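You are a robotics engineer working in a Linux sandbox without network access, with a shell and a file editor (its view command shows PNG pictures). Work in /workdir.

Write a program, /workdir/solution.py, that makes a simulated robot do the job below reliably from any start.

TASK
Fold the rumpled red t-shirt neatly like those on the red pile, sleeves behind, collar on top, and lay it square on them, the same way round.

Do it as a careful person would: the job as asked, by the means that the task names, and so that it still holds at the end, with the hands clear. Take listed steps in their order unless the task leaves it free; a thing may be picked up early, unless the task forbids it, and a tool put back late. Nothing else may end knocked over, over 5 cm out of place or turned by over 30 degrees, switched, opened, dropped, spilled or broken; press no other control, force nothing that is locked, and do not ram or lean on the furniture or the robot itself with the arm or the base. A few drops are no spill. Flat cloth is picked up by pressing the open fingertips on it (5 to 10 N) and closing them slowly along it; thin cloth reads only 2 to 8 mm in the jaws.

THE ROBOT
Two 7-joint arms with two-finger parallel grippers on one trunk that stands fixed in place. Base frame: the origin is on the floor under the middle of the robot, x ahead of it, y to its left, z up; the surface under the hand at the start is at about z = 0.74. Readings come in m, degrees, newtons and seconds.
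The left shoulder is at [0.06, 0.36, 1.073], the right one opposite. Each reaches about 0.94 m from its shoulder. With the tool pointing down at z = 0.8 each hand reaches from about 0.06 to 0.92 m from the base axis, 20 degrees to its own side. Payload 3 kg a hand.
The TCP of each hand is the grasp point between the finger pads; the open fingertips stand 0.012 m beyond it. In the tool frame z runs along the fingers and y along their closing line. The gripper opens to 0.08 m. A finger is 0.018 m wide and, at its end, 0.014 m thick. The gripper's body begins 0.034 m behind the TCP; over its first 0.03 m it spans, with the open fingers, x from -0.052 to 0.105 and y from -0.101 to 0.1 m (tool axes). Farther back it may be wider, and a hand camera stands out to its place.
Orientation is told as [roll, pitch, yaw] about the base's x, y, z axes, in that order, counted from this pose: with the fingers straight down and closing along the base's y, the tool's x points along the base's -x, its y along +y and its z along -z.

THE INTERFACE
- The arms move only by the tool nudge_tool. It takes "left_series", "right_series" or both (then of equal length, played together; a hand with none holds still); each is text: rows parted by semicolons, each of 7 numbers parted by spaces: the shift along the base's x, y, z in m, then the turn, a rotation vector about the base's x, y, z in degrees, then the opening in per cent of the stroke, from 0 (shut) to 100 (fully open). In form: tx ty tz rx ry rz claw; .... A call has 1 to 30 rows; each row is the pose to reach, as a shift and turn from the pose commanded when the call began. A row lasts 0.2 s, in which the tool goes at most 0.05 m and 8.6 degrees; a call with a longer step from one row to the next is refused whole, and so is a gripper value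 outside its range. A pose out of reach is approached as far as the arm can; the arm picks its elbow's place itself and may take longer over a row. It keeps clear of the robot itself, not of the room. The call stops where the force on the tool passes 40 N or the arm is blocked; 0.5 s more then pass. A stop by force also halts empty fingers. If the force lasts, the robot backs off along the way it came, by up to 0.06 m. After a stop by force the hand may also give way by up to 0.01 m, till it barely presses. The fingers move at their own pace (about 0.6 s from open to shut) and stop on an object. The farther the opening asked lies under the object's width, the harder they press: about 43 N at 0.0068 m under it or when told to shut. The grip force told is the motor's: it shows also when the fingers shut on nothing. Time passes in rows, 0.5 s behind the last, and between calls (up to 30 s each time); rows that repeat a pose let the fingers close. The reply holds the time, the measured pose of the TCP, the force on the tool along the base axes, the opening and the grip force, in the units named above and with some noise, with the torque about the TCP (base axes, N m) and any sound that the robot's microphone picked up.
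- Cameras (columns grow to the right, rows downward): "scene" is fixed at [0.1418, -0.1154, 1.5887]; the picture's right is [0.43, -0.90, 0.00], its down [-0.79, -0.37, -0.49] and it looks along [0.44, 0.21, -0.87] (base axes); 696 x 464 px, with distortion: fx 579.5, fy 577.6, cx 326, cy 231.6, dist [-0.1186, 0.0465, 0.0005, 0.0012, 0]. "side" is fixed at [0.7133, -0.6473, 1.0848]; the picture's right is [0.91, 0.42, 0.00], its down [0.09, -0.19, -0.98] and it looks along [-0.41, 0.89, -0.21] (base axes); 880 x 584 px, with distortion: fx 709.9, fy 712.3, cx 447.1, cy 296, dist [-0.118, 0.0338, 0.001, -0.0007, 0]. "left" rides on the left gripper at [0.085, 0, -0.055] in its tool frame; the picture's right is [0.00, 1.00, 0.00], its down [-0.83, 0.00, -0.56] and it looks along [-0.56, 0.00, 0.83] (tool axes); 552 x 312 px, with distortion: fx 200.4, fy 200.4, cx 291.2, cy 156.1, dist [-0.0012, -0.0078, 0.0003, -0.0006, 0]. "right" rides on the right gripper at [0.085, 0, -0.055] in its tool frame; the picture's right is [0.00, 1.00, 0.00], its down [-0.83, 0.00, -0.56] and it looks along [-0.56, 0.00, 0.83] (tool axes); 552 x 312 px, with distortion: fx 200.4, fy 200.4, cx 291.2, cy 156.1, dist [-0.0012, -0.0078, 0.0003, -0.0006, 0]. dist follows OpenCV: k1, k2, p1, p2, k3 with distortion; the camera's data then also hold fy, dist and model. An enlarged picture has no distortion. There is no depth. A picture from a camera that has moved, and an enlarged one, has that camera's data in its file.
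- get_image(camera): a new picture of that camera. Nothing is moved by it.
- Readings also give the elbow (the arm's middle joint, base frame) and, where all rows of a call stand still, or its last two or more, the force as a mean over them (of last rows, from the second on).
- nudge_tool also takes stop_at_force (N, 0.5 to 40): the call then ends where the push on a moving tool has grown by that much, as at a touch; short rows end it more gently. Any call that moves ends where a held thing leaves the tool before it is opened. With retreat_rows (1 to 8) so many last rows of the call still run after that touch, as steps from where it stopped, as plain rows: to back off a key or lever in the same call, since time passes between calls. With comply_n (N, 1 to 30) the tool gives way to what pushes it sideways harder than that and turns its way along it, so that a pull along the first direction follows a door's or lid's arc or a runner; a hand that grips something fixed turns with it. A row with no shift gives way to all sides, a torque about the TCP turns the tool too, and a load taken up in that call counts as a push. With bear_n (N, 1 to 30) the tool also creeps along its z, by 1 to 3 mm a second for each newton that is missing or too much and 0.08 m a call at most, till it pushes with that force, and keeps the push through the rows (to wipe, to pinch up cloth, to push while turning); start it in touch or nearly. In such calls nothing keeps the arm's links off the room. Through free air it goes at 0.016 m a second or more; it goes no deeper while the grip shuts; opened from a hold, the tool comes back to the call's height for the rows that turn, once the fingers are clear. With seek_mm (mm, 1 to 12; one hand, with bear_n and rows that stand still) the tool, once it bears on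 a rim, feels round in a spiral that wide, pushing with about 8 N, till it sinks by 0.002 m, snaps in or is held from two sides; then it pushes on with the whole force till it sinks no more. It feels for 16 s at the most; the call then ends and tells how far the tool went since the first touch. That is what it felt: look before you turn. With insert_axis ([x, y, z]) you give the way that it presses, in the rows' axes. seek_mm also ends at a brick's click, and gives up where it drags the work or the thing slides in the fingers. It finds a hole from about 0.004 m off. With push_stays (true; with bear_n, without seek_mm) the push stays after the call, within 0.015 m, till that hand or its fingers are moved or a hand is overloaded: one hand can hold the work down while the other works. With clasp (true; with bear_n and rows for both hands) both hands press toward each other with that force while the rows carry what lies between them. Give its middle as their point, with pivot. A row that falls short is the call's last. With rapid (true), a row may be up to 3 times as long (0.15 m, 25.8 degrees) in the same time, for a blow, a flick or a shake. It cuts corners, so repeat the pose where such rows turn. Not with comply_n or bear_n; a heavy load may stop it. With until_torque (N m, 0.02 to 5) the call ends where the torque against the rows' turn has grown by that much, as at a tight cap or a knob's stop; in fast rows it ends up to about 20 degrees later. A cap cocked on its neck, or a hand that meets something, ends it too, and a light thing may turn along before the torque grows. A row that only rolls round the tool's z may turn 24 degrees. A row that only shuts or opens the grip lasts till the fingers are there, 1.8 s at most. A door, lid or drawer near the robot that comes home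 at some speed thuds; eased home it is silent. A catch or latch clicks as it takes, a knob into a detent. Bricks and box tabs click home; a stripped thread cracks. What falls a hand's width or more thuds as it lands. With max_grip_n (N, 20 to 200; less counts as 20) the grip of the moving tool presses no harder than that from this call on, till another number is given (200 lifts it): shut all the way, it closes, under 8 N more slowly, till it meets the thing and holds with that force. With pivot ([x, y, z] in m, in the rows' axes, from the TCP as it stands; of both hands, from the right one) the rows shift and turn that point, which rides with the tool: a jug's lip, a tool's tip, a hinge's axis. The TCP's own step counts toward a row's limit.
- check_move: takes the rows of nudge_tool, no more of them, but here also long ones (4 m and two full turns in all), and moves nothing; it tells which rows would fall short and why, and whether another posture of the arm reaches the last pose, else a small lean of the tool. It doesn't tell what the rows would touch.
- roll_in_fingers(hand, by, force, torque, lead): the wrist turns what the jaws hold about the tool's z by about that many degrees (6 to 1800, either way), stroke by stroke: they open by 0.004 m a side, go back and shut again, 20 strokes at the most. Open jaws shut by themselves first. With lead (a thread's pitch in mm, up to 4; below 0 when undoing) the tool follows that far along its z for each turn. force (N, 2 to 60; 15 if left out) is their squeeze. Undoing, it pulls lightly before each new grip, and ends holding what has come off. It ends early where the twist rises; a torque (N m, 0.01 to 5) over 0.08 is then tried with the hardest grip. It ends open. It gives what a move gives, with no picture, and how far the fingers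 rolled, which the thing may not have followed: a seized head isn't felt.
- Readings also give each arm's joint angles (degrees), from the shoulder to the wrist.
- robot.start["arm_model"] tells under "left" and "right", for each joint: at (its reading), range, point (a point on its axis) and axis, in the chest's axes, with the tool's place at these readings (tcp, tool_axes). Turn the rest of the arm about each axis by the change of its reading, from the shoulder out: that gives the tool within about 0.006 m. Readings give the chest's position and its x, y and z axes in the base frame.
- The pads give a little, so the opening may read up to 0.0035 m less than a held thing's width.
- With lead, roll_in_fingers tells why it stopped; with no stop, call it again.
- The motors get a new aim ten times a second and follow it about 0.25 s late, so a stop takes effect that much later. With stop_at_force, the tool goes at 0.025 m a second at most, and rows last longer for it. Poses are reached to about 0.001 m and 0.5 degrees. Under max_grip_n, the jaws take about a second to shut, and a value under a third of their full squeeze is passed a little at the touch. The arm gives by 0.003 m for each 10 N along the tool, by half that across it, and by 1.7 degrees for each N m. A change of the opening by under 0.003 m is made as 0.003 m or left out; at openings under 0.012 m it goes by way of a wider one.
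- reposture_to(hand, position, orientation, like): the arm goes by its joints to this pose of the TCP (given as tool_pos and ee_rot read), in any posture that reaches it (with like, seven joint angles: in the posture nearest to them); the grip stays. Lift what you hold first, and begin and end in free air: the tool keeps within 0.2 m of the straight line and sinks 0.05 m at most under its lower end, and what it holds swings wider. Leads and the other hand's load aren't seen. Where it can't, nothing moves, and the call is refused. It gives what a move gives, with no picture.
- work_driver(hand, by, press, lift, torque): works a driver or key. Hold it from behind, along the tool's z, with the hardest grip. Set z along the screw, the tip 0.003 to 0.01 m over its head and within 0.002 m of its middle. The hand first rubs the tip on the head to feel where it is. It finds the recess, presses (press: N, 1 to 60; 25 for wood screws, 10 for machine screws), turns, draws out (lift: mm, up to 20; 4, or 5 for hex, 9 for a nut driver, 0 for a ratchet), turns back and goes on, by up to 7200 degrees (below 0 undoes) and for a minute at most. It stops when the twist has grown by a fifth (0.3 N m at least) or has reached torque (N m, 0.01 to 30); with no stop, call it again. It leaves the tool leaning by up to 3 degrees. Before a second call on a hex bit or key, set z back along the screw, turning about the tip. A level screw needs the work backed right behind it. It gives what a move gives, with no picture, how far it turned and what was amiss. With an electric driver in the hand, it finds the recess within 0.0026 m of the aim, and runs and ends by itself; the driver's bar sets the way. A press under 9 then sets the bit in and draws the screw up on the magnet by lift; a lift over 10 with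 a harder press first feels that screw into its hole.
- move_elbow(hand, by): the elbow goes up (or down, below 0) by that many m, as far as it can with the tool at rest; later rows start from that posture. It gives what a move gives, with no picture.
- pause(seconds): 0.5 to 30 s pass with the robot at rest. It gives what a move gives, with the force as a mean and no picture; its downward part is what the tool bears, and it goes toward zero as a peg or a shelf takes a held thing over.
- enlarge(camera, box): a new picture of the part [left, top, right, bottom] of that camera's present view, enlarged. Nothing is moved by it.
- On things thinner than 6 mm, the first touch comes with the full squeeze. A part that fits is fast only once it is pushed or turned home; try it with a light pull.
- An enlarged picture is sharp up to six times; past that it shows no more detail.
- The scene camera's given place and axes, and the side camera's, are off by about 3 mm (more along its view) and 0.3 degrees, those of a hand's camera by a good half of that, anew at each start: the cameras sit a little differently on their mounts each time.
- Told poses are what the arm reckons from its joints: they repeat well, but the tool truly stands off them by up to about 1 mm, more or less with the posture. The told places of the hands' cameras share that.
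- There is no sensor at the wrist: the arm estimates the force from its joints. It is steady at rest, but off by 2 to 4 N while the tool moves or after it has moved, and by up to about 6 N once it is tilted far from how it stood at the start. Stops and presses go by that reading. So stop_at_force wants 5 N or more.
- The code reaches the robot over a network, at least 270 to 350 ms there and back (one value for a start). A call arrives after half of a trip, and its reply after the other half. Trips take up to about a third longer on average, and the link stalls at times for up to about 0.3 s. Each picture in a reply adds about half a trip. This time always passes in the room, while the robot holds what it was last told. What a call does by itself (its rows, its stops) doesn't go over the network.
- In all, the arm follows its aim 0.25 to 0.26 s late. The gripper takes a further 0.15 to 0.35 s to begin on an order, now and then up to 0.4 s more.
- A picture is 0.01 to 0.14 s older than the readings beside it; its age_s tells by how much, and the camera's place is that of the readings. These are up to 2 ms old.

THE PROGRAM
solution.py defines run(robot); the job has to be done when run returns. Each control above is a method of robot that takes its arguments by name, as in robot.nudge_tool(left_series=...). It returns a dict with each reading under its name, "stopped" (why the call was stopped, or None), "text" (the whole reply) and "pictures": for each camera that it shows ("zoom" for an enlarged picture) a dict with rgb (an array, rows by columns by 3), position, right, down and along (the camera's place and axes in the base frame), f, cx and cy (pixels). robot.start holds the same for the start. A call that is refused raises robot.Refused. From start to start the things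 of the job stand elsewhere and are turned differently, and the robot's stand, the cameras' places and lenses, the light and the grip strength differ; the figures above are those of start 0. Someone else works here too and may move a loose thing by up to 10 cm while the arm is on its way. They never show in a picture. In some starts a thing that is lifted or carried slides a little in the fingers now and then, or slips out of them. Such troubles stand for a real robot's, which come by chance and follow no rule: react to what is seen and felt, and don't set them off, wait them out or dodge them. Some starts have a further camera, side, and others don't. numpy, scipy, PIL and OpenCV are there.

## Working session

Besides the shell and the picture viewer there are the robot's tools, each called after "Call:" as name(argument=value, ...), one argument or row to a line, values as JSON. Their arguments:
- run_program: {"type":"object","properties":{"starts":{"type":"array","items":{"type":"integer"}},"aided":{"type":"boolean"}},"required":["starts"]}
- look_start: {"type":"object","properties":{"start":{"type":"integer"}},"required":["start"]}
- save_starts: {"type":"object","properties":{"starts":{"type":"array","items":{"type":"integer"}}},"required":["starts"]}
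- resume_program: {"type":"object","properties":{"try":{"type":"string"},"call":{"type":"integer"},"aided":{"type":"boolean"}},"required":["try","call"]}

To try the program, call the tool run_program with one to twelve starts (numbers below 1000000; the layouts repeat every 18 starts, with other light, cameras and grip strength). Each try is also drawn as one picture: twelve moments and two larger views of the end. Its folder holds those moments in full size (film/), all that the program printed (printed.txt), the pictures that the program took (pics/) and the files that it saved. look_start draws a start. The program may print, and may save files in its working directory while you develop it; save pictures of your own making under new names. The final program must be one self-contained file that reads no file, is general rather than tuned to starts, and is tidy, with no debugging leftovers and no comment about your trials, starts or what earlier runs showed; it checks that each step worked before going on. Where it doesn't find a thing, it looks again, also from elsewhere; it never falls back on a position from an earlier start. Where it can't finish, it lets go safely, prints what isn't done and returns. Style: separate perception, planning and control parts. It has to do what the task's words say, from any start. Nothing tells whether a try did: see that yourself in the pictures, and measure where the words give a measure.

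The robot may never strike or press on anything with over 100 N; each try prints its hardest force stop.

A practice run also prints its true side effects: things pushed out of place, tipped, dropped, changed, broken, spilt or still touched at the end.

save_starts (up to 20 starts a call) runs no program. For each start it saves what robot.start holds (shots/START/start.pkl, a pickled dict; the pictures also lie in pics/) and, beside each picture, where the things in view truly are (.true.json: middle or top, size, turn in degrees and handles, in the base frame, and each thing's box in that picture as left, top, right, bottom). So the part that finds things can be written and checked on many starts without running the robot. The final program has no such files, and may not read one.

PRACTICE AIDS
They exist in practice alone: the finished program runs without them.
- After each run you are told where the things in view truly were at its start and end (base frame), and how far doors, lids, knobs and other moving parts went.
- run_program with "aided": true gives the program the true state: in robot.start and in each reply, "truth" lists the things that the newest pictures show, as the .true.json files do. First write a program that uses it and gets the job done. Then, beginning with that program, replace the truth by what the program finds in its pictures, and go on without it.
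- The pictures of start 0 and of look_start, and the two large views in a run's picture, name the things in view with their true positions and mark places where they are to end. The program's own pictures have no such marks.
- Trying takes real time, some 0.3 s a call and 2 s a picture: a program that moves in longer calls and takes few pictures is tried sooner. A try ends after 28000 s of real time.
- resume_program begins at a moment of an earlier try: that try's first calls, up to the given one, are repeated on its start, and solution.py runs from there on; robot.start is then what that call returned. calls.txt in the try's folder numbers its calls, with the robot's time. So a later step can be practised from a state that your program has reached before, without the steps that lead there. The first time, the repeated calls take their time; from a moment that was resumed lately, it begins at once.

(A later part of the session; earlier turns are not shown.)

```bash
cd /workdir && ls && cat build.sh && wc -l src/*.py && cat src/a_head.py src/b_see.py
```

```text
build.sh
dev
last.py
lg.sh
mont.py
ortho.py
pics
pics.py
runs
shots
solution.py
src
start0
tp1.py
tp2.py
util.py
view
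#!/bin/bash
cd /workdir; cat src/a_head.py src/b_see.py src/c_plan.py src/d_ctl.py src/e_job.py "$@" > solution.py; python3 -c "import solution"
   67 src/a_head.py
  249 src/b_see.py
  199 src/c_plan.py
  110 src/d_ctl.py
  130 src/e_job.py
  755 total
"""Fold a rumpled t-shirt and lay it on the pile of folded ones.

The shirt is hung up and laid out until it lies flat and face down. Its sides are then folded over its back, its
collar end over its hem, and the left hand carries the packet to the pile. A hand camera checks every step.

Lengths are in metres, angles in degrees, and places in the robot's base frame unless said otherwise.
"""
from collections import namedtuple

import cv2
import numpy as np
from scipy import ndimage
from scipy.spatial import cKDTree
from scipy.spatial.transform import Rotation

TABLE_Z = 0.74
HANDS = ("left", "right")
SIDE = {"left": 1, "right": -1}
OTHER = {"left": "right", "right": "left"}


# ---------------------------------------------------------------------------------------------------------------------
# Geometry
# ---------------------------------------------------------------------------------------------------------------------

def unit(angle):
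    return np.array([np.cos(np.radians(angle)), np.sin(np.radians(angle))])


def heading(vector):
    return np.degrees(np.arctan2(vector[1], vector[0]))


def wrap(angle):
    return (angle + 180) % 360 - 180


def distance(a, b):
    return float(np.linalg.norm(np.subtract(a, b)))


def at(point, z):
    return np.array([point[0], point[1], z])


def sample(corners, step=0.004):
    """Evenly spaced points along a polyline."""
    corners = np.asarray(corners, float)
    along = np.r_[0, np.cumsum(np.linalg.norm(np.diff(corners, axis=0), axis=1))]
    marks = np.linspace(0, along[-1], max(2, round(along[-1] / step) + 1))
    return np.column_stack([np.interp(marks, along, column) for column in corners.T])


class Frame(namedtuple("Frame", "origin angle")):
    """A frame on the table: its first axis points along the angle, its second to the left of that."""

    @property
    def axes(self):
        return np.array([unit(self.angle), unit(self.angle + 90)])

    def world(self, local):
        return self.origin + np.asarray(local, float) @ self.axes

    def local(self, world):
        return (np.asarray(world, float) - self.origin) @ self.axes.T


# ---------------------------------------------------------------------------------------------------------------------
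# Perception
# ---------------------------------------------------------------------------------------------------------------------

# The flat shirt in its own frame: the origin lies between the two ends of the neck, the first axis points from the hem
# to the collar. Edges run anticlockwise.
LENGTH = 0.383
HALF_WIDTH = 0.147
SHOULDER = np.array([-0.038, 0.124])
NECK_EDGE = [(-0.038, -0.124), (-0.013, -0.060), (0, -0.049), (-0.008, -0.028), (-0.011, 0),
             (-0.008, 0.028), (0, 0.049), (-0.013, 0.060), (-0.038, 0.124)]
HEM_EDGE = [(-LENGTH, HALF_WIDTH), (-LENGTH, -HALF_WIDTH)]
SIDE_EDGE = {1: [(-0.19, 0.144), (-LENGTH, HALF_WIDTH)], -1: [(-LENGTH, -HALF_WIDTH), (-0.19, -0.144)]}

Edge = namedtuple("Edge", "point outward")
Corner = namedtuple("Corner", "point along inward")
Packet = namedtuple("Packet", "frame length width overhang")
Site = namedtuple("Site", "near right left")


def project(picture, points):
    """Pixels at which a picture shows the given points."""
    offset = points - np.asarray(picture["position"])
    depth = np.maximum(offset @ np.asarray(picture["along"]), 1e-3)
    x, y = offset @ np.asarray(picture["right"]) / depth, offset @ np.asarray(picture["down"]) / depth
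    if picture.get("dist") is not None:
        k1, k2, p1, p2, k3 = picture["dist"]
        r2 = np.minimum(x * x + y * y, 3.0)
        gain = 1 + r2 * (k1 + r2 * (k2 + r2 * k3))
        x, y = x * gain + 2 * p1 * x * y + p2 * (r2 + 2 * x * x), y * gain + p1 * (r2 + 2 * y * y) + 2 * p2 * x * y
    return np.stack([picture["cx"] + picture["f"] * x, picture["cy"] + picture.get("fy", picture["f"]) * y], axis=-1)


class TopView:
    """A level plane seen from straight above, with masks of red cloth and bare table. Rows run along x, columns
    along y. Where a picture shows neither cloth nor table, the next one fills in."""

    def __init__(self, pictures, z, low, high, cell=0.001):
        self.low, self.cell = np.asarray(low, float), cell
        x, y = np.meshgrid(*(np.arange(a, b, cell) for a, b in zip(low, high)), indexing="ij")
        plane = np.stack([x, y, np.full_like(x, z)], axis=-1)
        self.rgb = np.zeros(x.shape + (3,), np.float32)
        self.red, self.table = np.zeros(x.shape, bool), np.zeros(x.shape, bool)
        for picture in pictures:
            pixels = project(picture, plane).astype(np.float32)
            rgb = cv2.remap(np.asarray(picture["rgb"], np.float32), pixels, None, cv2.INTER_LINEAR)
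            fresh = ~self.red & ~self.table & (rgb.sum(axis=2) > 0)
            red, table = self.classify(cv2.GaussianBlur(rgb, (0, 0), 1.0))
            self.rgb[fresh] = rgb[fresh]
            self.red |= red & fresh
            self.table |= table & fresh

    @staticmethod
    def classify(rgb):
        r, g, b = np.moveaxis(rgb, -1, 0)
        red = (r > 1.45 * g) & (g - b < 0.36 * (r - b)) & (r > 20)
        table = (g > 1.02 * r) & (g > 1.08 * b) & (g > 20)
        return red, table

    def world(self, cells):
        return self.low + np.asarray(cells, float) * self.cell

    def read(self, layer, points):
        cells = np.moveaxis((np.asarray(points) - self.low) / self.cell, -1, 0)
        return ndimage.map_coordinates(np.asarray(layer, np.float32), cells.reshape(2, -1), order=1).reshape(cells.shape[1:])

    def garments(self, least_area=0.012):
        labels, _ = ndimage.label(ndimage.binary_fill_holes(ndimage.binary_opening(self.red, iterations=2)))
        areas = np.bincount(labels.ravel()) * self.cell ** 2
        return [Garment(self, labels == k) for k in np.flatnonzero(areas > least_area) if k > 0]


class Garment:
    """One patch of red cloth in a top view. Its outline runs anticlockwise."""
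    STEP = 0.002

    def __init__(self, view, mask):
        self.view, self.mask = view, mask
        self.area = mask.sum() * view.cell ** 2
        self.centre = view.world(np.argwhere(mask).mean(axis=0))
        contours, _ = cv2.findContours(mask.astype(np.uint8), cv2.RETR_EXTERNAL, cv2.CHAIN_APPROX_NONE)
        ring = view.world(max(contours, key=len)[:, 0, ::-1])
        if cv2.contourArea(ring.astype(np.float32), oriented=True) < 0:
            ring = ring[::-1]
        ring = ndimage.gaussian_filter1d(ring, 1.5, axis=0, mode="wrap")
        self.outline = sample(np.vstack([ring, ring[:1]]), self.STEP)[:-1]
        tangents = self.shifted(0.006) - self.shifted(-0.006)
        self.normals = tangents[:, ::-1] * (1, -1) / np.maximum(np.linalg.norm(tangents, axis=1), 1e-6)[:, None]
        ahead, behind = self.shifted(0.016) - self.outline, self.outline - self.shifted(-0.016)
        self.turn = wrap(heading(ahead.T) - heading(behind.T))
        self.tree = cKDTree(self.outline)

    def shifted(self, way):
        return np.roll(self.outline, -round(way / self.STEP), axis=0)

    def stretch(self, index, start, end):
        """Indices of the outline from one way to another, counted from an index."""
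        first, last = sorted((round(start / self.STEP), round(end / self.STEP)))
        return (index + np.arange(first, last + 1)) % len(self.outline)

    def edge_near(self, point):
        index = self.tree.query(point)[1]
        return Edge(self.outline[index], heading(self.normals[self.stretch(index, -0.008, 0.008)].mean(axis=0)))

    def bare_share(self):
        """The share of the outline that has bare table beside it."""
        return float(self.view.read(self.view.table, self.outline + 0.012 * self.normals).mean())

    def print_points(self):
        """Where the pale print shows."""
        r, g, _ = np.moveaxis(cv2.GaussianBlur(self.view.rgb, (0, 0), 1.0), -1, 0)
        inner = ndimage.binary_erosion(self.mask, iterations=round(0.006 / self.view.cell))
        pale = inner & (g > 0.62 * r) & (g > 1.45 * np.median(g[inner])) & ~self.view.table
        return self.view.world(np.argwhere(pale))

    def print_area(self):
        return len(self.print_points()) * self.view.cell ** 2

    def corners(self, least_turn=45):
        """Indices of the outline's sharp, convex corners."""
        peaks = self.turn == ndimage.maximum_filter1d(self.turn, 15, mode="wrap")
        return np.flatnonzero(peaks & (self.turn > least_turn))

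    def corner(self, index, sense):
        """A corner with the edge that leaves it anticlockwise (sense 1) or clockwise (sense -1)."""
        along = heading(self.shifted(0.035 * sense)[index] - self.shifted(0.006 * sense)[index])
        return Corner(self.outline[index], along, along + 90 * sense)

    def stitching(self):
        """For each point of the outline, how clearly a dark line of stitches runs beside it."""
        depths = np.arange(0.004, 0.0225, 0.001)
        shade = self.view.read(self.view.rgb[..., 0], self.outline[:, None] - self.normals[:, None] * depths[:, None])
        shade = ndimage.gaussian_filter(np.log(shade + 5), (2.0, 0.7), mode=("wrap", "nearest"))
        return (np.minimum(shade[:, :-8], shade[:, 8:]) - shade[:, 4:-4]).max(axis=1)

    def fit(self, edges, frames, keep=6):
        """Lay model edges on the outline, from several first guesses. Gives the best frame and its mean error."""
        parts = [sample(edge) for edge in edges]
        points = np.vstack(parts)
        normals = np.vstack([np.gradient(part, axis=0)[:, ::-1] * (1, -1) for part in parts])
        normals /= np.linalg.norm(normals, axis=1)[:, None]

        def match(frame):
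            placed = frame.world(points)
            gaps, index = self.tree.query(placed)
            facing = np.sum(self.normals[index] * (normals @ frame.axes), axis=1) > 0.4
            return placed, index, np.where(facing, gaps, np.maximum(gaps, 0.012))

        def error(frame):
            return float(np.minimum(match(frame)[2], 0.015).mean())

        def refine(frame):
            for scale in np.repeat([0.02, 0.01, 0.005], 4):
                placed, index, gaps = match(frame)
                normal, arm = self.normals[index], placed - frame.origin
                slopes = np.column_stack([normal, arm[:, 0] * normal[:, 1] - arm[:, 1] * normal[:, 0]])
                weighted = slopes.T / (1 + (gaps / scale) ** 2) ** 2
                offsets = np.sum((self.outline[index] - placed) * normal, axis=1)
                step = np.linalg.solve(weighted @ slopes + np.diag([0.1, 0.1, 0.001]), weighted @ offsets)
                frame = Frame(frame.origin + step[:2], wrap(frame.angle + np.degrees(step[2])))
            return frame

        best = min((refine(frame) for frame in sorted(frames, key=error)[:keep]), key=error)
        return best, error(best)

    def neck_guesses(self):
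        left, right = self.shifted(0.052)[::3], self.shifted(-0.052)[::3]
        return [Frame((a + b) / 2, heading(a - b) - 90) for a, b in zip(left, right)]


def find_neck(shirt):
    """The shirt's frame as its neck and shoulders give it, or None if they don't show."""
    def centred(frame):
        along, across = frame.local(shirt.centre)
        return -0.21 < along < -0.10 and abs(across) < 0.06

    guesses = [frame for frame in shirt.neck_guesses() if centred(frame)]
    if shirt.area < 0.07 or not guesses:
        return None
    frame, error = shirt.fit([NECK_EDGE], guesses, keep=12)
    return frame if error < 0.0045 and centred(frame) else None


def find_flat(shirt):
    """The shirt's frame if it lies flat with both sleeves out, else None."""
    frame, error = shirt.fit([NECK_EDGE, HEM_EDGE, *SIDE_EDGE.values()], shirt.neck_guesses())
    across = frame.local(shirt.outline)[:, 1]
    return frame if error < 0.0045 and min(across.max(), -across.min()) > 0.175 else None


def find_cuff_and_hem(shirt):
    """A corner of a cuff and one of the hem, each with the way in which its stitched edge leaves it.

    Both are stitched stretches of the outline between two corners: a cuff is short and straight, the hem long."""
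    corners, stitched, count = shirt.corners(), np.clip(shirt.stitching() / 0.05, 0, 1), len(shirt.outline)
    cuffs, hems = [], []
    for first, last in zip(corners, np.roll(corners, -1)):
        way = (last - first) % count * shirt.STEP
        if way < 0.05:
            continue
        chord = distance(shirt.outline[first], shirt.outline[last])
        evidence = stitched[shirt.stretch(first, 0.01, way - 0.01)].mean()
        ends = [(first, 1), (last, -1)]
        if way > 0.12:
            hems.append((evidence * min(way, 0.25), ends))
        else:
            square = sum(min(shirt.turn[index], 80) for index, _ in ends) / 160
            cuffs.append((0.3 * evidence + square + 4 * chord / way - 15 * abs(chord - 0.088), ends))
    if not cuffs or not hems:
        return None
    cuff_ends, hem_ends = max(cuffs)[1], max(hems)[1]
    middle = np.mean([shirt.outline[index] for index, _ in cuff_ends], axis=0)
    cuff = max(cuff_ends, key=lambda end: distance(shirt.outline[end[0]], shirt.shifted(-0.04 * end[1])[end[0]]))
    hem = min(hem_ends, key=lambda end: distance(shirt.outline[end[0]], middle))
    return shirt.corner(*cuff), shirt.corner(*hem)


def measure_packet(garment):
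    """A folded shirt that lies print up: its frame (from the middle of the fold towards the collar) and size."""
    ink = garment.print_points()
    if len(ink) * garment.view.cell ** 2 < 0.0004:
        return None
    centre, _, angle = cv2.minAreaRect(garment.outline.astype(np.float32))
    angle = min(angle + np.arange(0, 360, 90), key=lambda a: unit(a) @ (ink.mean(axis=0) - centre))
    frame = Frame(np.array(centre), angle)
    for _ in range(3):
        local, facing = frame.local(garment.outline), wrap(heading(garment.normals.T) - frame.angle)
        left, right, fold = (np.abs(wrap(facing - side)) < 25 for side in (90, -90, 180))
        if min(left.sum(), right.sum(), fold.sum()) < 10:
            return None
        twist = np.median(np.r_[facing[left] - 90, facing[right] + 90, wrap(facing[fold] - 180)])
        high, low, back = np.median(local[left, 1]), np.median(local[right, 1]), np.median(local[fold, 0])
        frame = Frame(frame.world((back, (high + low) / 2)), wrap(frame.angle + twist))
    local = frame.local(garment.outline)
    return Packet(frame, local[:, 0].max(), high - low, np.abs(local[:, 1]).max() - (high - low) / 2)


def find_site(view, shirt, pile):
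    """The clear part of the table round the shirt."""
    clear = view.table | ndimage.binary_dilation(shirt.mask, iterations=round(0.012 / view.cell))
    x, y = (view.low[k] + view.cell * np.arange(clear.shape[k]) for k in (0, 1))
    rows = clear[:, np.abs(y - shirt.centre[1]) < 0.25].mean(axis=1) > 0.6
    near = x[np.argmax(rows)]
    band = ndimage.binary_closing(clear, iterations=2)[(x > near + 0.03) & (x < near + 0.45)]
    blocked = y[band.mean(axis=0) < 0.9]
    right = max(blocked[blocked < min(shirt.centre[1], 0) - 0.1], default=-0.4)
    return Site(near, right, pile.outline[:, 1].min())
```

```bash
cd /workdir && cat src/c_plan.py src/d_ctl.py
```

```text
# ---------------------------------------------------------------------------------------------------------------------
# Planning
# ---------------------------------------------------------------------------------------------------------------------

# A pose is an array: the place of the TCP, the yaw, the fingers' lean as a level vector, and the opening in per cent.
PLACE, HEIGHT, YAW, LEAN, OPENING = slice(0, 3), 2, 3, slice(4, 6), 6

TOUCH = 0.014           # height of the TCP over what the fingertips touch
BITE = 0.006            # a pinch closes this far inside the cloth's edge
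TIP = 0.020             # the cloth that a pinch takes into the jaws
PINCH_OPENING = 42
CAMERA = np.array([-0.085, 0, 0.055])       # from the TCP of an upright hand with no yaw
SIDE_BY_SIDE = {"left": -90, "right": 90}   # yaws at which the hands close along x, cameras apart

Pinch = namedtuple("Pinch", "point yaw")


def pose(point, z, yaw, opening=0, lean=(0, 0)):
    return np.array([point[0], point[1], z, yaw, lean[0], lean[1], opening], float)


def changed(start, shift=(0, 0), rise=0, opening=None):
    end = start + np.r_[shift, rise, 0, 0, 0, 0]
    if opening is not None:
        end[OPENING] = opening
    return end


def rotation(target):
    lean_x, lean_y = target[LEAN]
    return Rotation.from_rotvec([lean_y, -lean_x, 0], degrees=True) * Rotation.from_euler("z", target[YAW], degrees=True)


def reach_margin(hand, target):
    """How far the wrist stays from both ends of the arm's reach; negative beyond them."""
    flange = target[PLACE] + rotation(target).apply([0, 0, 0.207]) - (0.06, 0.36 * SIDE[hand], 1.073)
    wrist = np.hypot(np.hypot(flange[0], flange[1]) - 0.088, flange[2])
    return min(0.695 - wrist, wrist - 0.245)


def leaned(hand, target, toward, wish=0, most=25):
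    """The pose with its fingers leaning along a heading, as near to the wished angle as reach allows."""
    options = []
    for angle in sorted(np.arange(-most, most + 1, 2.5), key=lambda a: abs(a - wish)):
        option = target.copy()
        option[LEAN] = angle * unit(toward)
        if reach_margin(hand, option) >= 0:
            return option
        options.append(option)
    return max(options, key=lambda option: reach_margin(hand, option))


def closing_yaw(hand, line, near):
    """The yaw at which the fingers close along a line, nearest to a given yaw."""
    yaw = near + (line - 90 - near + 90) % 180 - 90
    return -SIDE[hand] * float(np.clip(-SIDE[hand] * yaw, -60, 200))


def edge_pinch(hand, edge, near_yaw):
    return Pinch(edge.point - BITE * unit(edge.outward), closing_yaw(hand, edge.outward, near_yaw))


def pinch_pose(hand, pinch, z):
    """Out of reach, the hand leans about its closing line, so that both fingertips still touch."""
    return leaned(hand, pose(pinch.point, z, pinch.yaw, PINCH_OPENING), pinch.yaw, most=20)


def viewpoint(hand, point, height):
    """A pose from which the hand's camera looks down on a point, past the open fingers."""
    target = pose((0, 0), 0, SIDE_BY_SIDE[hand], 100, (0, 15 * SIDE[hand]))
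    target[PLACE] = at(point + (0, 0.06 * SIDE[hand]), TABLE_Z + height) - rotation(target).apply(CAMERA)
    target[0] = max(target[0], 0.36)
    while reach_margin(hand, target) < 0 and target[0] > 0.36:
        target[0] -= 0.01
    return target


def parking(hand):
    return pose((0.42, 0.34 * SIDE[hand]), 1.16, SIDE_BY_SIDE[hand], 100)


def middle_of(site):
    return float(np.clip(-0.05, min(site.right + 0.28, (site.right + site.left) / 2),
                         max(site.left - 0.28, (site.right + site.left) / 2)))


def lay_profile(drop):
    """Way gone and height over the surface for a hand that lays down what hangs from it."""
    return [(0, drop + 0.045), (0, drop + 0.005), (0.035, drop - 0.055), (drop - 0.068, 0.06), (drop + 0.01, 0.022)]


def pair_yaws(points):
    """For hands that pinch at two points, the yaws that will be side by side once their line is turned along y."""
    turn = wrap(90 - heading(points["left"] - points["right"]))
    return {hand: SIDE_BY_SIDE[hand] - turn for hand in HANDS}


def plan_side_hang(cuff, hem, site):
    """Pinches and paths that hang the shirt by a cuff and a hem corner and lay it out away from the robot."""
    cuff_hand = "left" if cuff.point[1] > hem.point[1] else "right"
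    hem_hand, side = OTHER[cuff_hand], SIDE[cuff_hand]
    yaws = pair_yaws({cuff_hand: cuff.point, hem_hand: hem.point})
    pinches = {
        cuff_hand: Pinch(cuff.point + 0.011 * unit(cuff.along) + BITE * unit(cuff.inward),
                         closing_yaw(cuff_hand, cuff.inward, yaws[cuff_hand])),
        hem_hand: Pinch(hem.point + 0.008 * unit(hem.along) + 0.009 * unit(hem.inward),
                        closing_yaw(hem_hand, hem.along, yaws[hem_hand]))}
    profile = lay_profile(0.425)
    travel = profile[-1][0]
    y = middle_of(site) + 0.13 * side
    x = min(max(site.near + 0.05, 0.32), 0.06 + np.sqrt(0.82 ** 2 - (0.36 - y * side) ** 2) - travel)
    paths = {hand: [] for hand in HANDS}
    for way, height in profile:
        done = way / travel
        places = {cuff_hand: ((x + way, y), height),
                  hem_hand: ((x + way - 0.09 * done, y - 0.288 * side), height - 0.05 * (1 - done))}
        for hand, (point, z) in places.items():
            paths[hand].append(leaned(hand, pose(point, TABLE_Z + z, SIDE_BY_SIDE[hand]), 0))
    return pinches, paths


def plan_shoulder_hang(shirt, frame, face_down, site):
    """Pinches and paths that hang the shirt by its shoulders and lay it face down along x."""
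    toward_robot = abs(wrap(frame.angle - (180 if face_down else 0))) < 110
    left_side = -1 if toward_robot == face_down else 1
    edges = {hand: shirt.edge_near(frame.world(SHOULDER * (1, left_side * SIDE[hand]))) for hand in HANDS}
    yaws = pair_yaws({hand: edge.point for hand, edge in edges.items()})
    pinches = {hand: edge_pinch(hand, edge, yaws[hand]) for hand, edge in edges.items()}
    width = distance(*(pinch.point for pinch in pinches.values())) + 0.008
    profile = lay_profile(0.345)
    near = max(site.near + 0.02, 0.31)
    x, sense = (near + 0.06 + profile[-1][0], -1) if toward_robot else (near - 0.01, 1)
    paths = {hand: [leaned(hand, pose((x + sense * way, middle_of(site) + SIDE[hand] * width / 2), TABLE_Z + height,
                                      SIDE_BY_SIDE[hand]), 0, most=25 if height < 0.1 else 50)
                    for way, height in profile] for hand in HANDS}
    return pinches, paths


def arc(hand, start, point, z, rise, end_lean=0):
    """Poses that carry a pinched edge over a fold to a point, where the fingers trail by an angle."""
    back = heading(start[:2] - point)
    poses = []
    for angle in np.linspace(0, np.pi, 9)[1:]:
        done = (1 - np.cos(angle)) / 2
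        place = start[PLACE] + done * (at(point, z) - start[PLACE]) + (0, 0, rise * np.sin(angle))
        poses.append(leaned(hand, pose(place, place[2], start[YAW]), back, end_lean * done))
    return poses


SIDE_FOLD = dict(bias=0.02, lean=20, rise=0.72, z=0.028, brush=0.0, opening=45)


def plan_side_fold(shirt, frame, side, half_width):
    """The hand, its pinch on the sleeve, where it lets go, and how high it lifts, to fold a side over the back."""
    local = frame.local(shirt.outline)
    sleeve = np.flatnonzero((local[:, 0] > -0.17) & (local[:, 0] < -0.105))
    index = sleeve[np.argmax(side * local[sleeve, 1])]
    along, across = local[index]
    outward = frame.angle + 90 * side
    hand = "left" if unit(outward)[1] > 0 else "right"
    flap = side * across - half_width
    goal = frame.world((along + SIDE_FOLD["bias"], side * (half_width - flap + TIP + 0.004)))
    return hand, edge_pinch(hand, Edge(shirt.outline[index], outward), 0), goal, SIDE_FOLD["rise"] * flap


HALF_FOLD = dict(lean=0, rise=0.75, z=0.026, brush=0.02, opening=15)


def plan_half_fold(strip, frame, length):
    """Pinches on the shoulders, where they let go, and how high they lift, to fold the collar end over the hem."""
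    local = frame.local(strip.outline)
    top = local[(local[:, 0] > -0.08) & (local[:, 0] < -0.035), 1]
    left_side = 1 if unit(frame.angle)[0] > 0 else -1
    pinches, goals = {}, {}
    for hand in HANDS:
        side = left_side * SIDE[hand]
        across = side * max(np.max(side * top) - 0.016, 0.06)
        point = strip.edge_near(frame.world((-0.015, across))).point
        along = frame.local(point)[0]
        pinches[hand] = edge_pinch(hand, Edge(point, frame.angle), SIDE_BY_SIDE[hand])
        goals[hand] = frame.world((-2 * length - along + TIP + 0.004, frame.local(point)[1]))
    return pinches, goals, HALF_FOLD["rise"] * (length - 0.03)


def plan_carry(packet, pile, pile_z, correction):
    """The left hand's pinch on the packet's fold, and the path that lays the packet on the pile, collar first."""
    aim = Frame(pile.frame.world(((pile.length - packet.length) / 2, 0)) - correction.origin,
                pile.frame.angle - correction.angle)
    yaw = closing_yaw("left", aim.angle, -90)
    turn = wrap(aim.angle - packet.frame.angle)
    start_yaw = min((yaw - turn + k for k in (-360, 0, 360)), key=lambda y: abs(y + 60))
    pinch = Pinch(packet.frame.world((BITE, 0)), start_yaw)
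    drop = packet.length - TIP
    profile = [(0, drop + 0.05), (0, drop + 0.005), (0.03, drop - 0.04), (drop - 0.05, 0.06), (drop + 0.005, 0.03)]
    path = [leaned("left", pose(aim.world((TIP + profile[-1][0] - way, 0)), pile_z + height, yaw), aim.angle,
                   20 * way / drop, most=25 if height < 0.1 else 45) for way, height in profile]
    return pinch, path


# ---------------------------------------------------------------------------------------------------------------------
# Control
# ---------------------------------------------------------------------------------------------------------------------

class Trouble(Exception):
    """A step didn't work; the job lets go, looks and goes on from what it sees."""


class Arms:
    """Moves the hands through absolute poses and takes pictures."""
    ROW_WAY, ROW_TURN, CALL_ROWS = 0.047, 8.3, 30
    REST_JOINTS = [5, -25, 0, 150, 0, 55, 5]

    def __init__(self, robot):
        self.robot, self.readings = robot, robot.start
        self.yaw = {hand: -60 * SIDE[hand] for hand in HANDS}
        self.opening = {hand: min(100, self.gap(hand) / 0.0008) * (self.gap(hand) > 0.009) for hand in HANDS}

    def gap(self, hand):
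        return self.readings[hand + "_finger_gap"]

    def holds(self, hand):
        return self.opening[hand] == 0 and self.gap(hand) > 0.0007

    def pose(self, hand):
        turned = Rotation.from_euler("xyz", self.readings[hand + "_ee_rot"], degrees=True)
        fingers = turned.apply([0, 0, -1])
        lean = np.degrees(np.arccos(np.clip(-fingers[2], -1, 1))) * unit(heading(fingers))
        now = pose(self.readings[hand + "_tool_pos"], self.readings[hand + "_tool_pos"][2], 0, self.opening[hand], lean)
        yaw = heading((rotation(now).inv() * turned).apply([1, 0, 0]))
        now[YAW] = self.yaw[hand] + wrap(yaw - self.yaw[hand])
        return now

    @staticmethod
    def series(start, rows):
        back = rotation(start).inv()
        return ";".join("%.4f %.4f %.4f %.2f %.2f %.2f %.1f" % (
            *(row - start)[PLACE], *(rotation(row) * back).as_rotvec(degrees=True), row[OPENING]) for row in rows)

    def play(self, rows, **options):
        """Runs rows of poses; raises Trouble where they are stopped or fall short."""
        for first in range(0, len(next(iter(rows.values()))), self.CALL_ROWS):
            part = {hand: poses[first:first + self.CALL_ROWS] for hand, poses in rows.items()}
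            texts = {hand + "_series": self.series(rows[hand][first - 1] if first else self.pose(hand), poses)
                     for hand, poses in part.items()}
            try:
                self.readings = self.robot.nudge_tool(**texts, **options)
            except self.robot.Refused as refusal:
                raise Trouble(f"a move was refused: {refusal}") from refusal
            for hand, poses in part.items():
                self.yaw[hand], self.opening[hand] = poses[-1][YAW], poses[-1][OPENING]
            if self.readings["stopped"]:
                raise Trouble(f"a move was stopped: {self.readings['stopped']}")
            if "out of reach" in self.readings["text"]:
                raise Trouble("a move fell short")

    def move(self, paths, way=ROW_WAY, settle=0, **options):
        """Takes the hands together through equally many poses, by straight lines."""
        rows = {hand: [self.pose(hand)] for hand in paths}
        for targets in zip(*paths.values()):
            steps = [target - rows[hand][-1] for hand, target in zip(paths, targets)]
            count = int(max(max(np.linalg.norm(step[PLACE]) / way,
                                (abs(step[YAW]) + np.linalg.norm(step[LEAN])) / self.ROW_TURN) for step in steps)) + 1
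            for hand, target in zip(paths, targets):
                rows[hand].extend(np.linspace(rows[hand][-1], target, count + 1)[1:])
        self.play({hand: poses[1:] + poses[-1:] * settle for hand, poses in rows.items()}, **options)

    def pinch(self, poses):
        """Presses the open fingertips on the cloth and closes them."""
        self.move({hand: [target] for hand, target in poses.items()}, way=0.035)
        self.play({hand: [self.pose(hand)] * 2 + [changed(self.pose(hand), opening=0)] for hand in poses}, bear_n=7)
        self.check_hold(poses)

    def check_hold(self, hands):
        for hand in hands:
            if not self.holds(hand):
                raise Trouble(f"the {hand} hand holds no cloth")

    def carry(self, paths, **options):
        self.move(paths, **options)
        self.check_hold(paths)

    def release(self, hands, onward, brush, opening):
        """Opens the fingers, strokes the freed edge flat along a heading, and lifts the hands off."""
        paths = {}
        for hand in hands:
            opened = changed(self.pose(hand), opening=opening)
            stroked = changed(opened, brush * unit(onward))
            if reach_margin(hand, stroked) < -0.015:
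                stroked = opened
            lifted = changed(stroked, rise=0.07)
            paths[hand] = [opened, stroked, leaned(hand, lifted, onward, lifted[LEAN] @ unit(onward), most=40)]
        self.move(paths, way=0.02)

    def reposture(self, hand):
        """Takes an arm back to its resting posture by its joints."""
        self.readings = self.robot.reposture_to(hand=hand, position=[0.45, 0.31 * SIDE[hand], 1.05],
                                                orientation=[0, 0, 0], like=self.REST_JOINTS)
        self.yaw[hand] = 0

    def picture(self, camera):
        return self.robot.get_image(camera=camera)["pictures"][camera]

    def close_up(self, camera, picture, points):
        """An enlarged picture of the part of a camera's view that holds the points."""
        pixels, size = project(picture, points), np.array(picture["rgb"].shape[1::-1])
        low, high = np.clip(pixels.min(axis=0), 0, size - 20), np.clip(pixels.max(axis=0), 20, size)
        return self.robot.enlarge(camera=camera, box=[int(k) for k in (*low, *high)])["pictures"]["zoom"]
```

```bash
cd /workdir && cat src/e_job.py dev/dbg.py
```

```text
# ---------------------------------------------------------------------------------------------------------------------
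# The job
# ---------------------------------------------------------------------------------------------------------------------

PILE_Z = TABLE_Z + 0.04


class Job:
    def __init__(self, robot):
        self.arms = Arms(robot)
        self.shirt_at, self.pile_at = np.array([0.55, 0.0]), None
        self.site = self.pile = None

    # Looking

    def aim(self, hand, point, height):
        self.arms.move({hand: [viewpoint(hand, point, height)], OTHER[hand]: [parking(OTHER[hand])]})

    def detail(self, hand, picture, garment, z):
        """The garment again, from an enlarged picture."""
        low, high = garment.outline.min(axis=0) - 0.03, garment.outline.max(axis=0) + 0.03
        box = np.array([(x, y, z) for x in (low[0], high[0]) for y in (low[1], high[1])])
        view = TopView([self.arms.close_up(hand, picture, box), picture], z, low, high)
        return max(view.garments(), key=lambda g: g.area, default=None)

    def look(self, z=TABLE_Z + 0.005):
        for _ in range(3):
            aimed = self.shirt_at
            self.aim("right", aimed, 0.53)
            pictures = [self.arms.picture("right"), self.arms.picture("left")]
            view = TopView(pictures, z, (0.15, -0.7), (1.1, 0.7), 0.0025)
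            garments = view.garments()
            if len(garments) < 2:
                continue
            if self.pile_at is None:
                pile = max(garments, key=lambda g: g.print_area())
            else:
                pile = min(garments, key=lambda g: distance(g.centre, self.pile_at))
            shirt = max((g for g in garments if g is not pile), key=lambda g: g.area)
            self.shirt_at, self.pile_at = shirt.centre, pile.centre
            self.site = find_site(view, shirt, pile)
            if distance(shirt.centre, aimed) < 0.07:
                return self.detail("right", pictures[0], shirt, z)
        raise Trouble("the shirt isn't found")

    def look_at_pile(self, z=PILE_Z - 0.005):
        self.aim("left", self.pile_at - (0, 0.05), 0.45)
        picture = self.arms.picture("left")
        view = TopView([picture], z, self.pile_at - 0.28, self.pile_at + 0.28, 0.002)
        pile = min(view.garments(), key=lambda g: distance(g.centre, self.pile_at))
        self.pile_at = pile.centre
        return measure_packet(self.detail("left", picture, pile, z))

    # Steps

    def take(self, pinches, z=TABLE_Z):
        self.arms.move({hand: [pinch_pose(hand, pinch, z + 0.11)] for hand, pinch in pinches.items()})
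        self.arms.pinch({hand: pinch_pose(hand, pinch, z + TOUCH + 0.004) for hand, pinch in pinches.items()})

    def hang_and_lay(self, pinches, paths):
        arms = self.arms
        self.take(pinches)
        arms.carry({hand: [changed(arms.pose(hand), rise=0.11),
                           changed(paths[hand][0], (0, -0.015 * SIDE[hand]))] for hand in HANDS})
        arms.carry({hand: paths[hand][:1] for hand in HANDS}, way=0.008, settle=3)
        arms.carry({hand: paths[hand][1:] for hand in HANDS}, way=0.03)
        onward = heading(paths["left"][-1] - paths["left"][0])
        self.shirt_at = np.mean([path[k][:2] for path in paths.values() for k in (0, -1)], axis=0)
        arms.release(HANDS, onward, 0.03, 15)

    def flatten(self):
        for _ in range(5):
            shirt = self.look()
            face_down = shirt.print_area() < 0.0002
            frame = find_flat(shirt)
            if frame and face_down and abs(unit(frame.angle)[0]) > 0.9:
                return shirt, frame
            frame = find_neck(shirt)
            if frame:
                self.hang_and_lay(*plan_shoulder_hang(shirt, frame, face_down, self.site))
            else:
                self.hang_and_lay(*plan_side_hang(*find_cuff_and_hem(shirt), self.site))
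        raise Trouble("the shirt doesn't lie flat")

    def fold_side(self, shirt, frame, side):
        arms = self.arms
        hand, pinch, goal, rise = plan_side_fold(shirt, frame, side, self.pile.width / 2 - 0.004)
        arms.move({OTHER[hand]: [parking(OTHER[hand])]})
        self.take({hand: pinch})
        arms.carry({hand: arc(hand, arms.pose(hand), goal, TABLE_Z + SIDE_FOLD["z"], rise, SIDE_FOLD["lean"])}, way=0.03)
        arms.release([hand], heading(goal - pinch.point), SIDE_FOLD["brush"], SIDE_FOLD["opening"])

    def fold_half(self, strip, frame):
        arms = self.arms
        pinches, goals, rise = plan_half_fold(strip, frame, self.pile.length - 0.004)
        self.take(pinches)
        arms.carry({hand: arc(hand, arms.pose(hand), goals[hand], TABLE_Z + HALF_FOLD["z"], rise, HALF_FOLD["lean"])
                    for hand in HANDS}, way=0.03)
        arms.release(HANDS, frame.angle + 180, HALF_FOLD["brush"], HALF_FOLD["opening"])
        self.shirt_at = frame.world((-0.75 * LENGTH, 0))

    def stack(self, packet):
        arms = self.arms
        self.pile = self.look_at_pile()
        pinch, path = plan_carry(packet, self.pile, PILE_Z, Frame(np.zeros(2), 0))
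        self.take({"left": pinch}, TABLE_Z + 0.005)
        lifted = changed(arms.pose("left"), 0.08 * unit(packet.frame.angle))
        lifted[HEIGHT] = path[0][HEIGHT]
        arms.carry({"left": [lifted, path[0]]}, way=0.03, settle=4)
        arms.carry({"left": path[1:]}, way=0.02)
        arms.release(["left"], self.pile.frame.angle + 180, 0.0, 50)

    def run(self):
        self.look()
        self.pile = self.look_at_pile()
        shirt, frame = self.flatten()
        self.fold_side(shirt, frame, -1)
        shirt = self.look()
        frame, _ = shirt.fit([NECK_EDGE[2:], [(-LENGTH, HALF_WIDTH), (-LENGTH, -0.05)], SIDE_EDGE[1]], [frame])
        self.fold_side(shirt, frame, 1)
        shirt = self.look()
        frame, _ = shirt.fit([NECK_EDGE[1:-1], [(-LENGTH, 0.07), (-LENGTH, -0.07)]], [frame])
        self.fold_half(shirt, frame)
        packet = measure_packet(self.look(TABLE_Z + 0.012))
        self.stack(packet)
        self.look_at_pile(PILE_Z + 0.01)


def run(robot):
    Job(robot).run()


# ---- development wrapper ----
import time as _time, traceback as _tb, inspect as _insp
_T0=_time.time()
def log(*a):
    with open('log.txt','a') as f: print(*a,file=f)
def _fmt(v):
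    if isinstance(v,np.ndarray): return '('+' '.join('%.3f'%x for x in v.ravel()[:8])+')'
    if isinstance(v,(float,np.floating)): return '%.4f'%v if abs(v)<1 else '%.1f'%v
    if isinstance(v,dict): return '{'+', '.join('%s:%s'%(k[0],_fmt(x)) for k,x in v.items())+'}'
    if isinstance(v,(tuple,list)): return type(v).__name__[0]+'['+' '.join(_fmt(x) for x in v)+']'
    if isinstance(v,Garment): return 'G(%s a%.3f p%.1f)'%(_fmt(v.centre),v.area,v.print_area()*1e4)
    return str(v)[:30]
_play=Arms.play
def _lplay(s,rows,**o):
    tag='/'.join([f.function for f in _insp.stack()[1:4] if f.function not in('move','w','carry')][:2])
    try: _play(s,rows,**o)
    finally:
        l=s.readings; f=lambda v,n=3:' '.join('%.*f'%(n,x) for x in v)
        log('[%s] t=%.1f real=%.0f %s'%(tag,l['time_s'],_time.time()-_T0,l['stopped'] or ''))
        for h in HANDS:
            if h in rows: log('   ',h[0],f(l[h+'_tool_pos']),'|',f(s.pose(h)[3:6],0),'| F',f(l[h+'_wrist_force'],0),'| gap %.1f'%(l[h+'_finger_gap']*1e3),'| el',f(l[h+'_elbow'],2),'| q',f(l[h+'_joint angles'],0))
        extra=[x for x in l['text'].split('\n') if not x.startswith(('left_','right_','time_s','chest','left joints','right joints','stopped in'))]
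        if extra: log('    !!',extra)
Arms.play=_lplay
def _trace(fn):
    def w(*a,**k):
        r=fn(*a,**k); log('>',fn.__name__,_fmt(r)[:260]); return r
    return w
for _n in [n for n in list(globals()) if n.startswith(('find_','measure_','plan_','fit_'))]: globals()[_n]=_trace(globals()[_n])
_n_img=[0]
_detail=Job.detail
def _ldetail(s,*a,**k):
    g=_detail(s,*a,**k); _n_img[0]+=1
    if g is not None:
        log('> detail',_n_img[0],_fmt(g))
        np.savez_compressed('v%02d.npz'%_n_img[0],rgb=g.view.rgb.astype(np.uint8),low=g.view.low,red=g.view.red,table=g.view.table)
    return g
Job.detail=_ldetail
```

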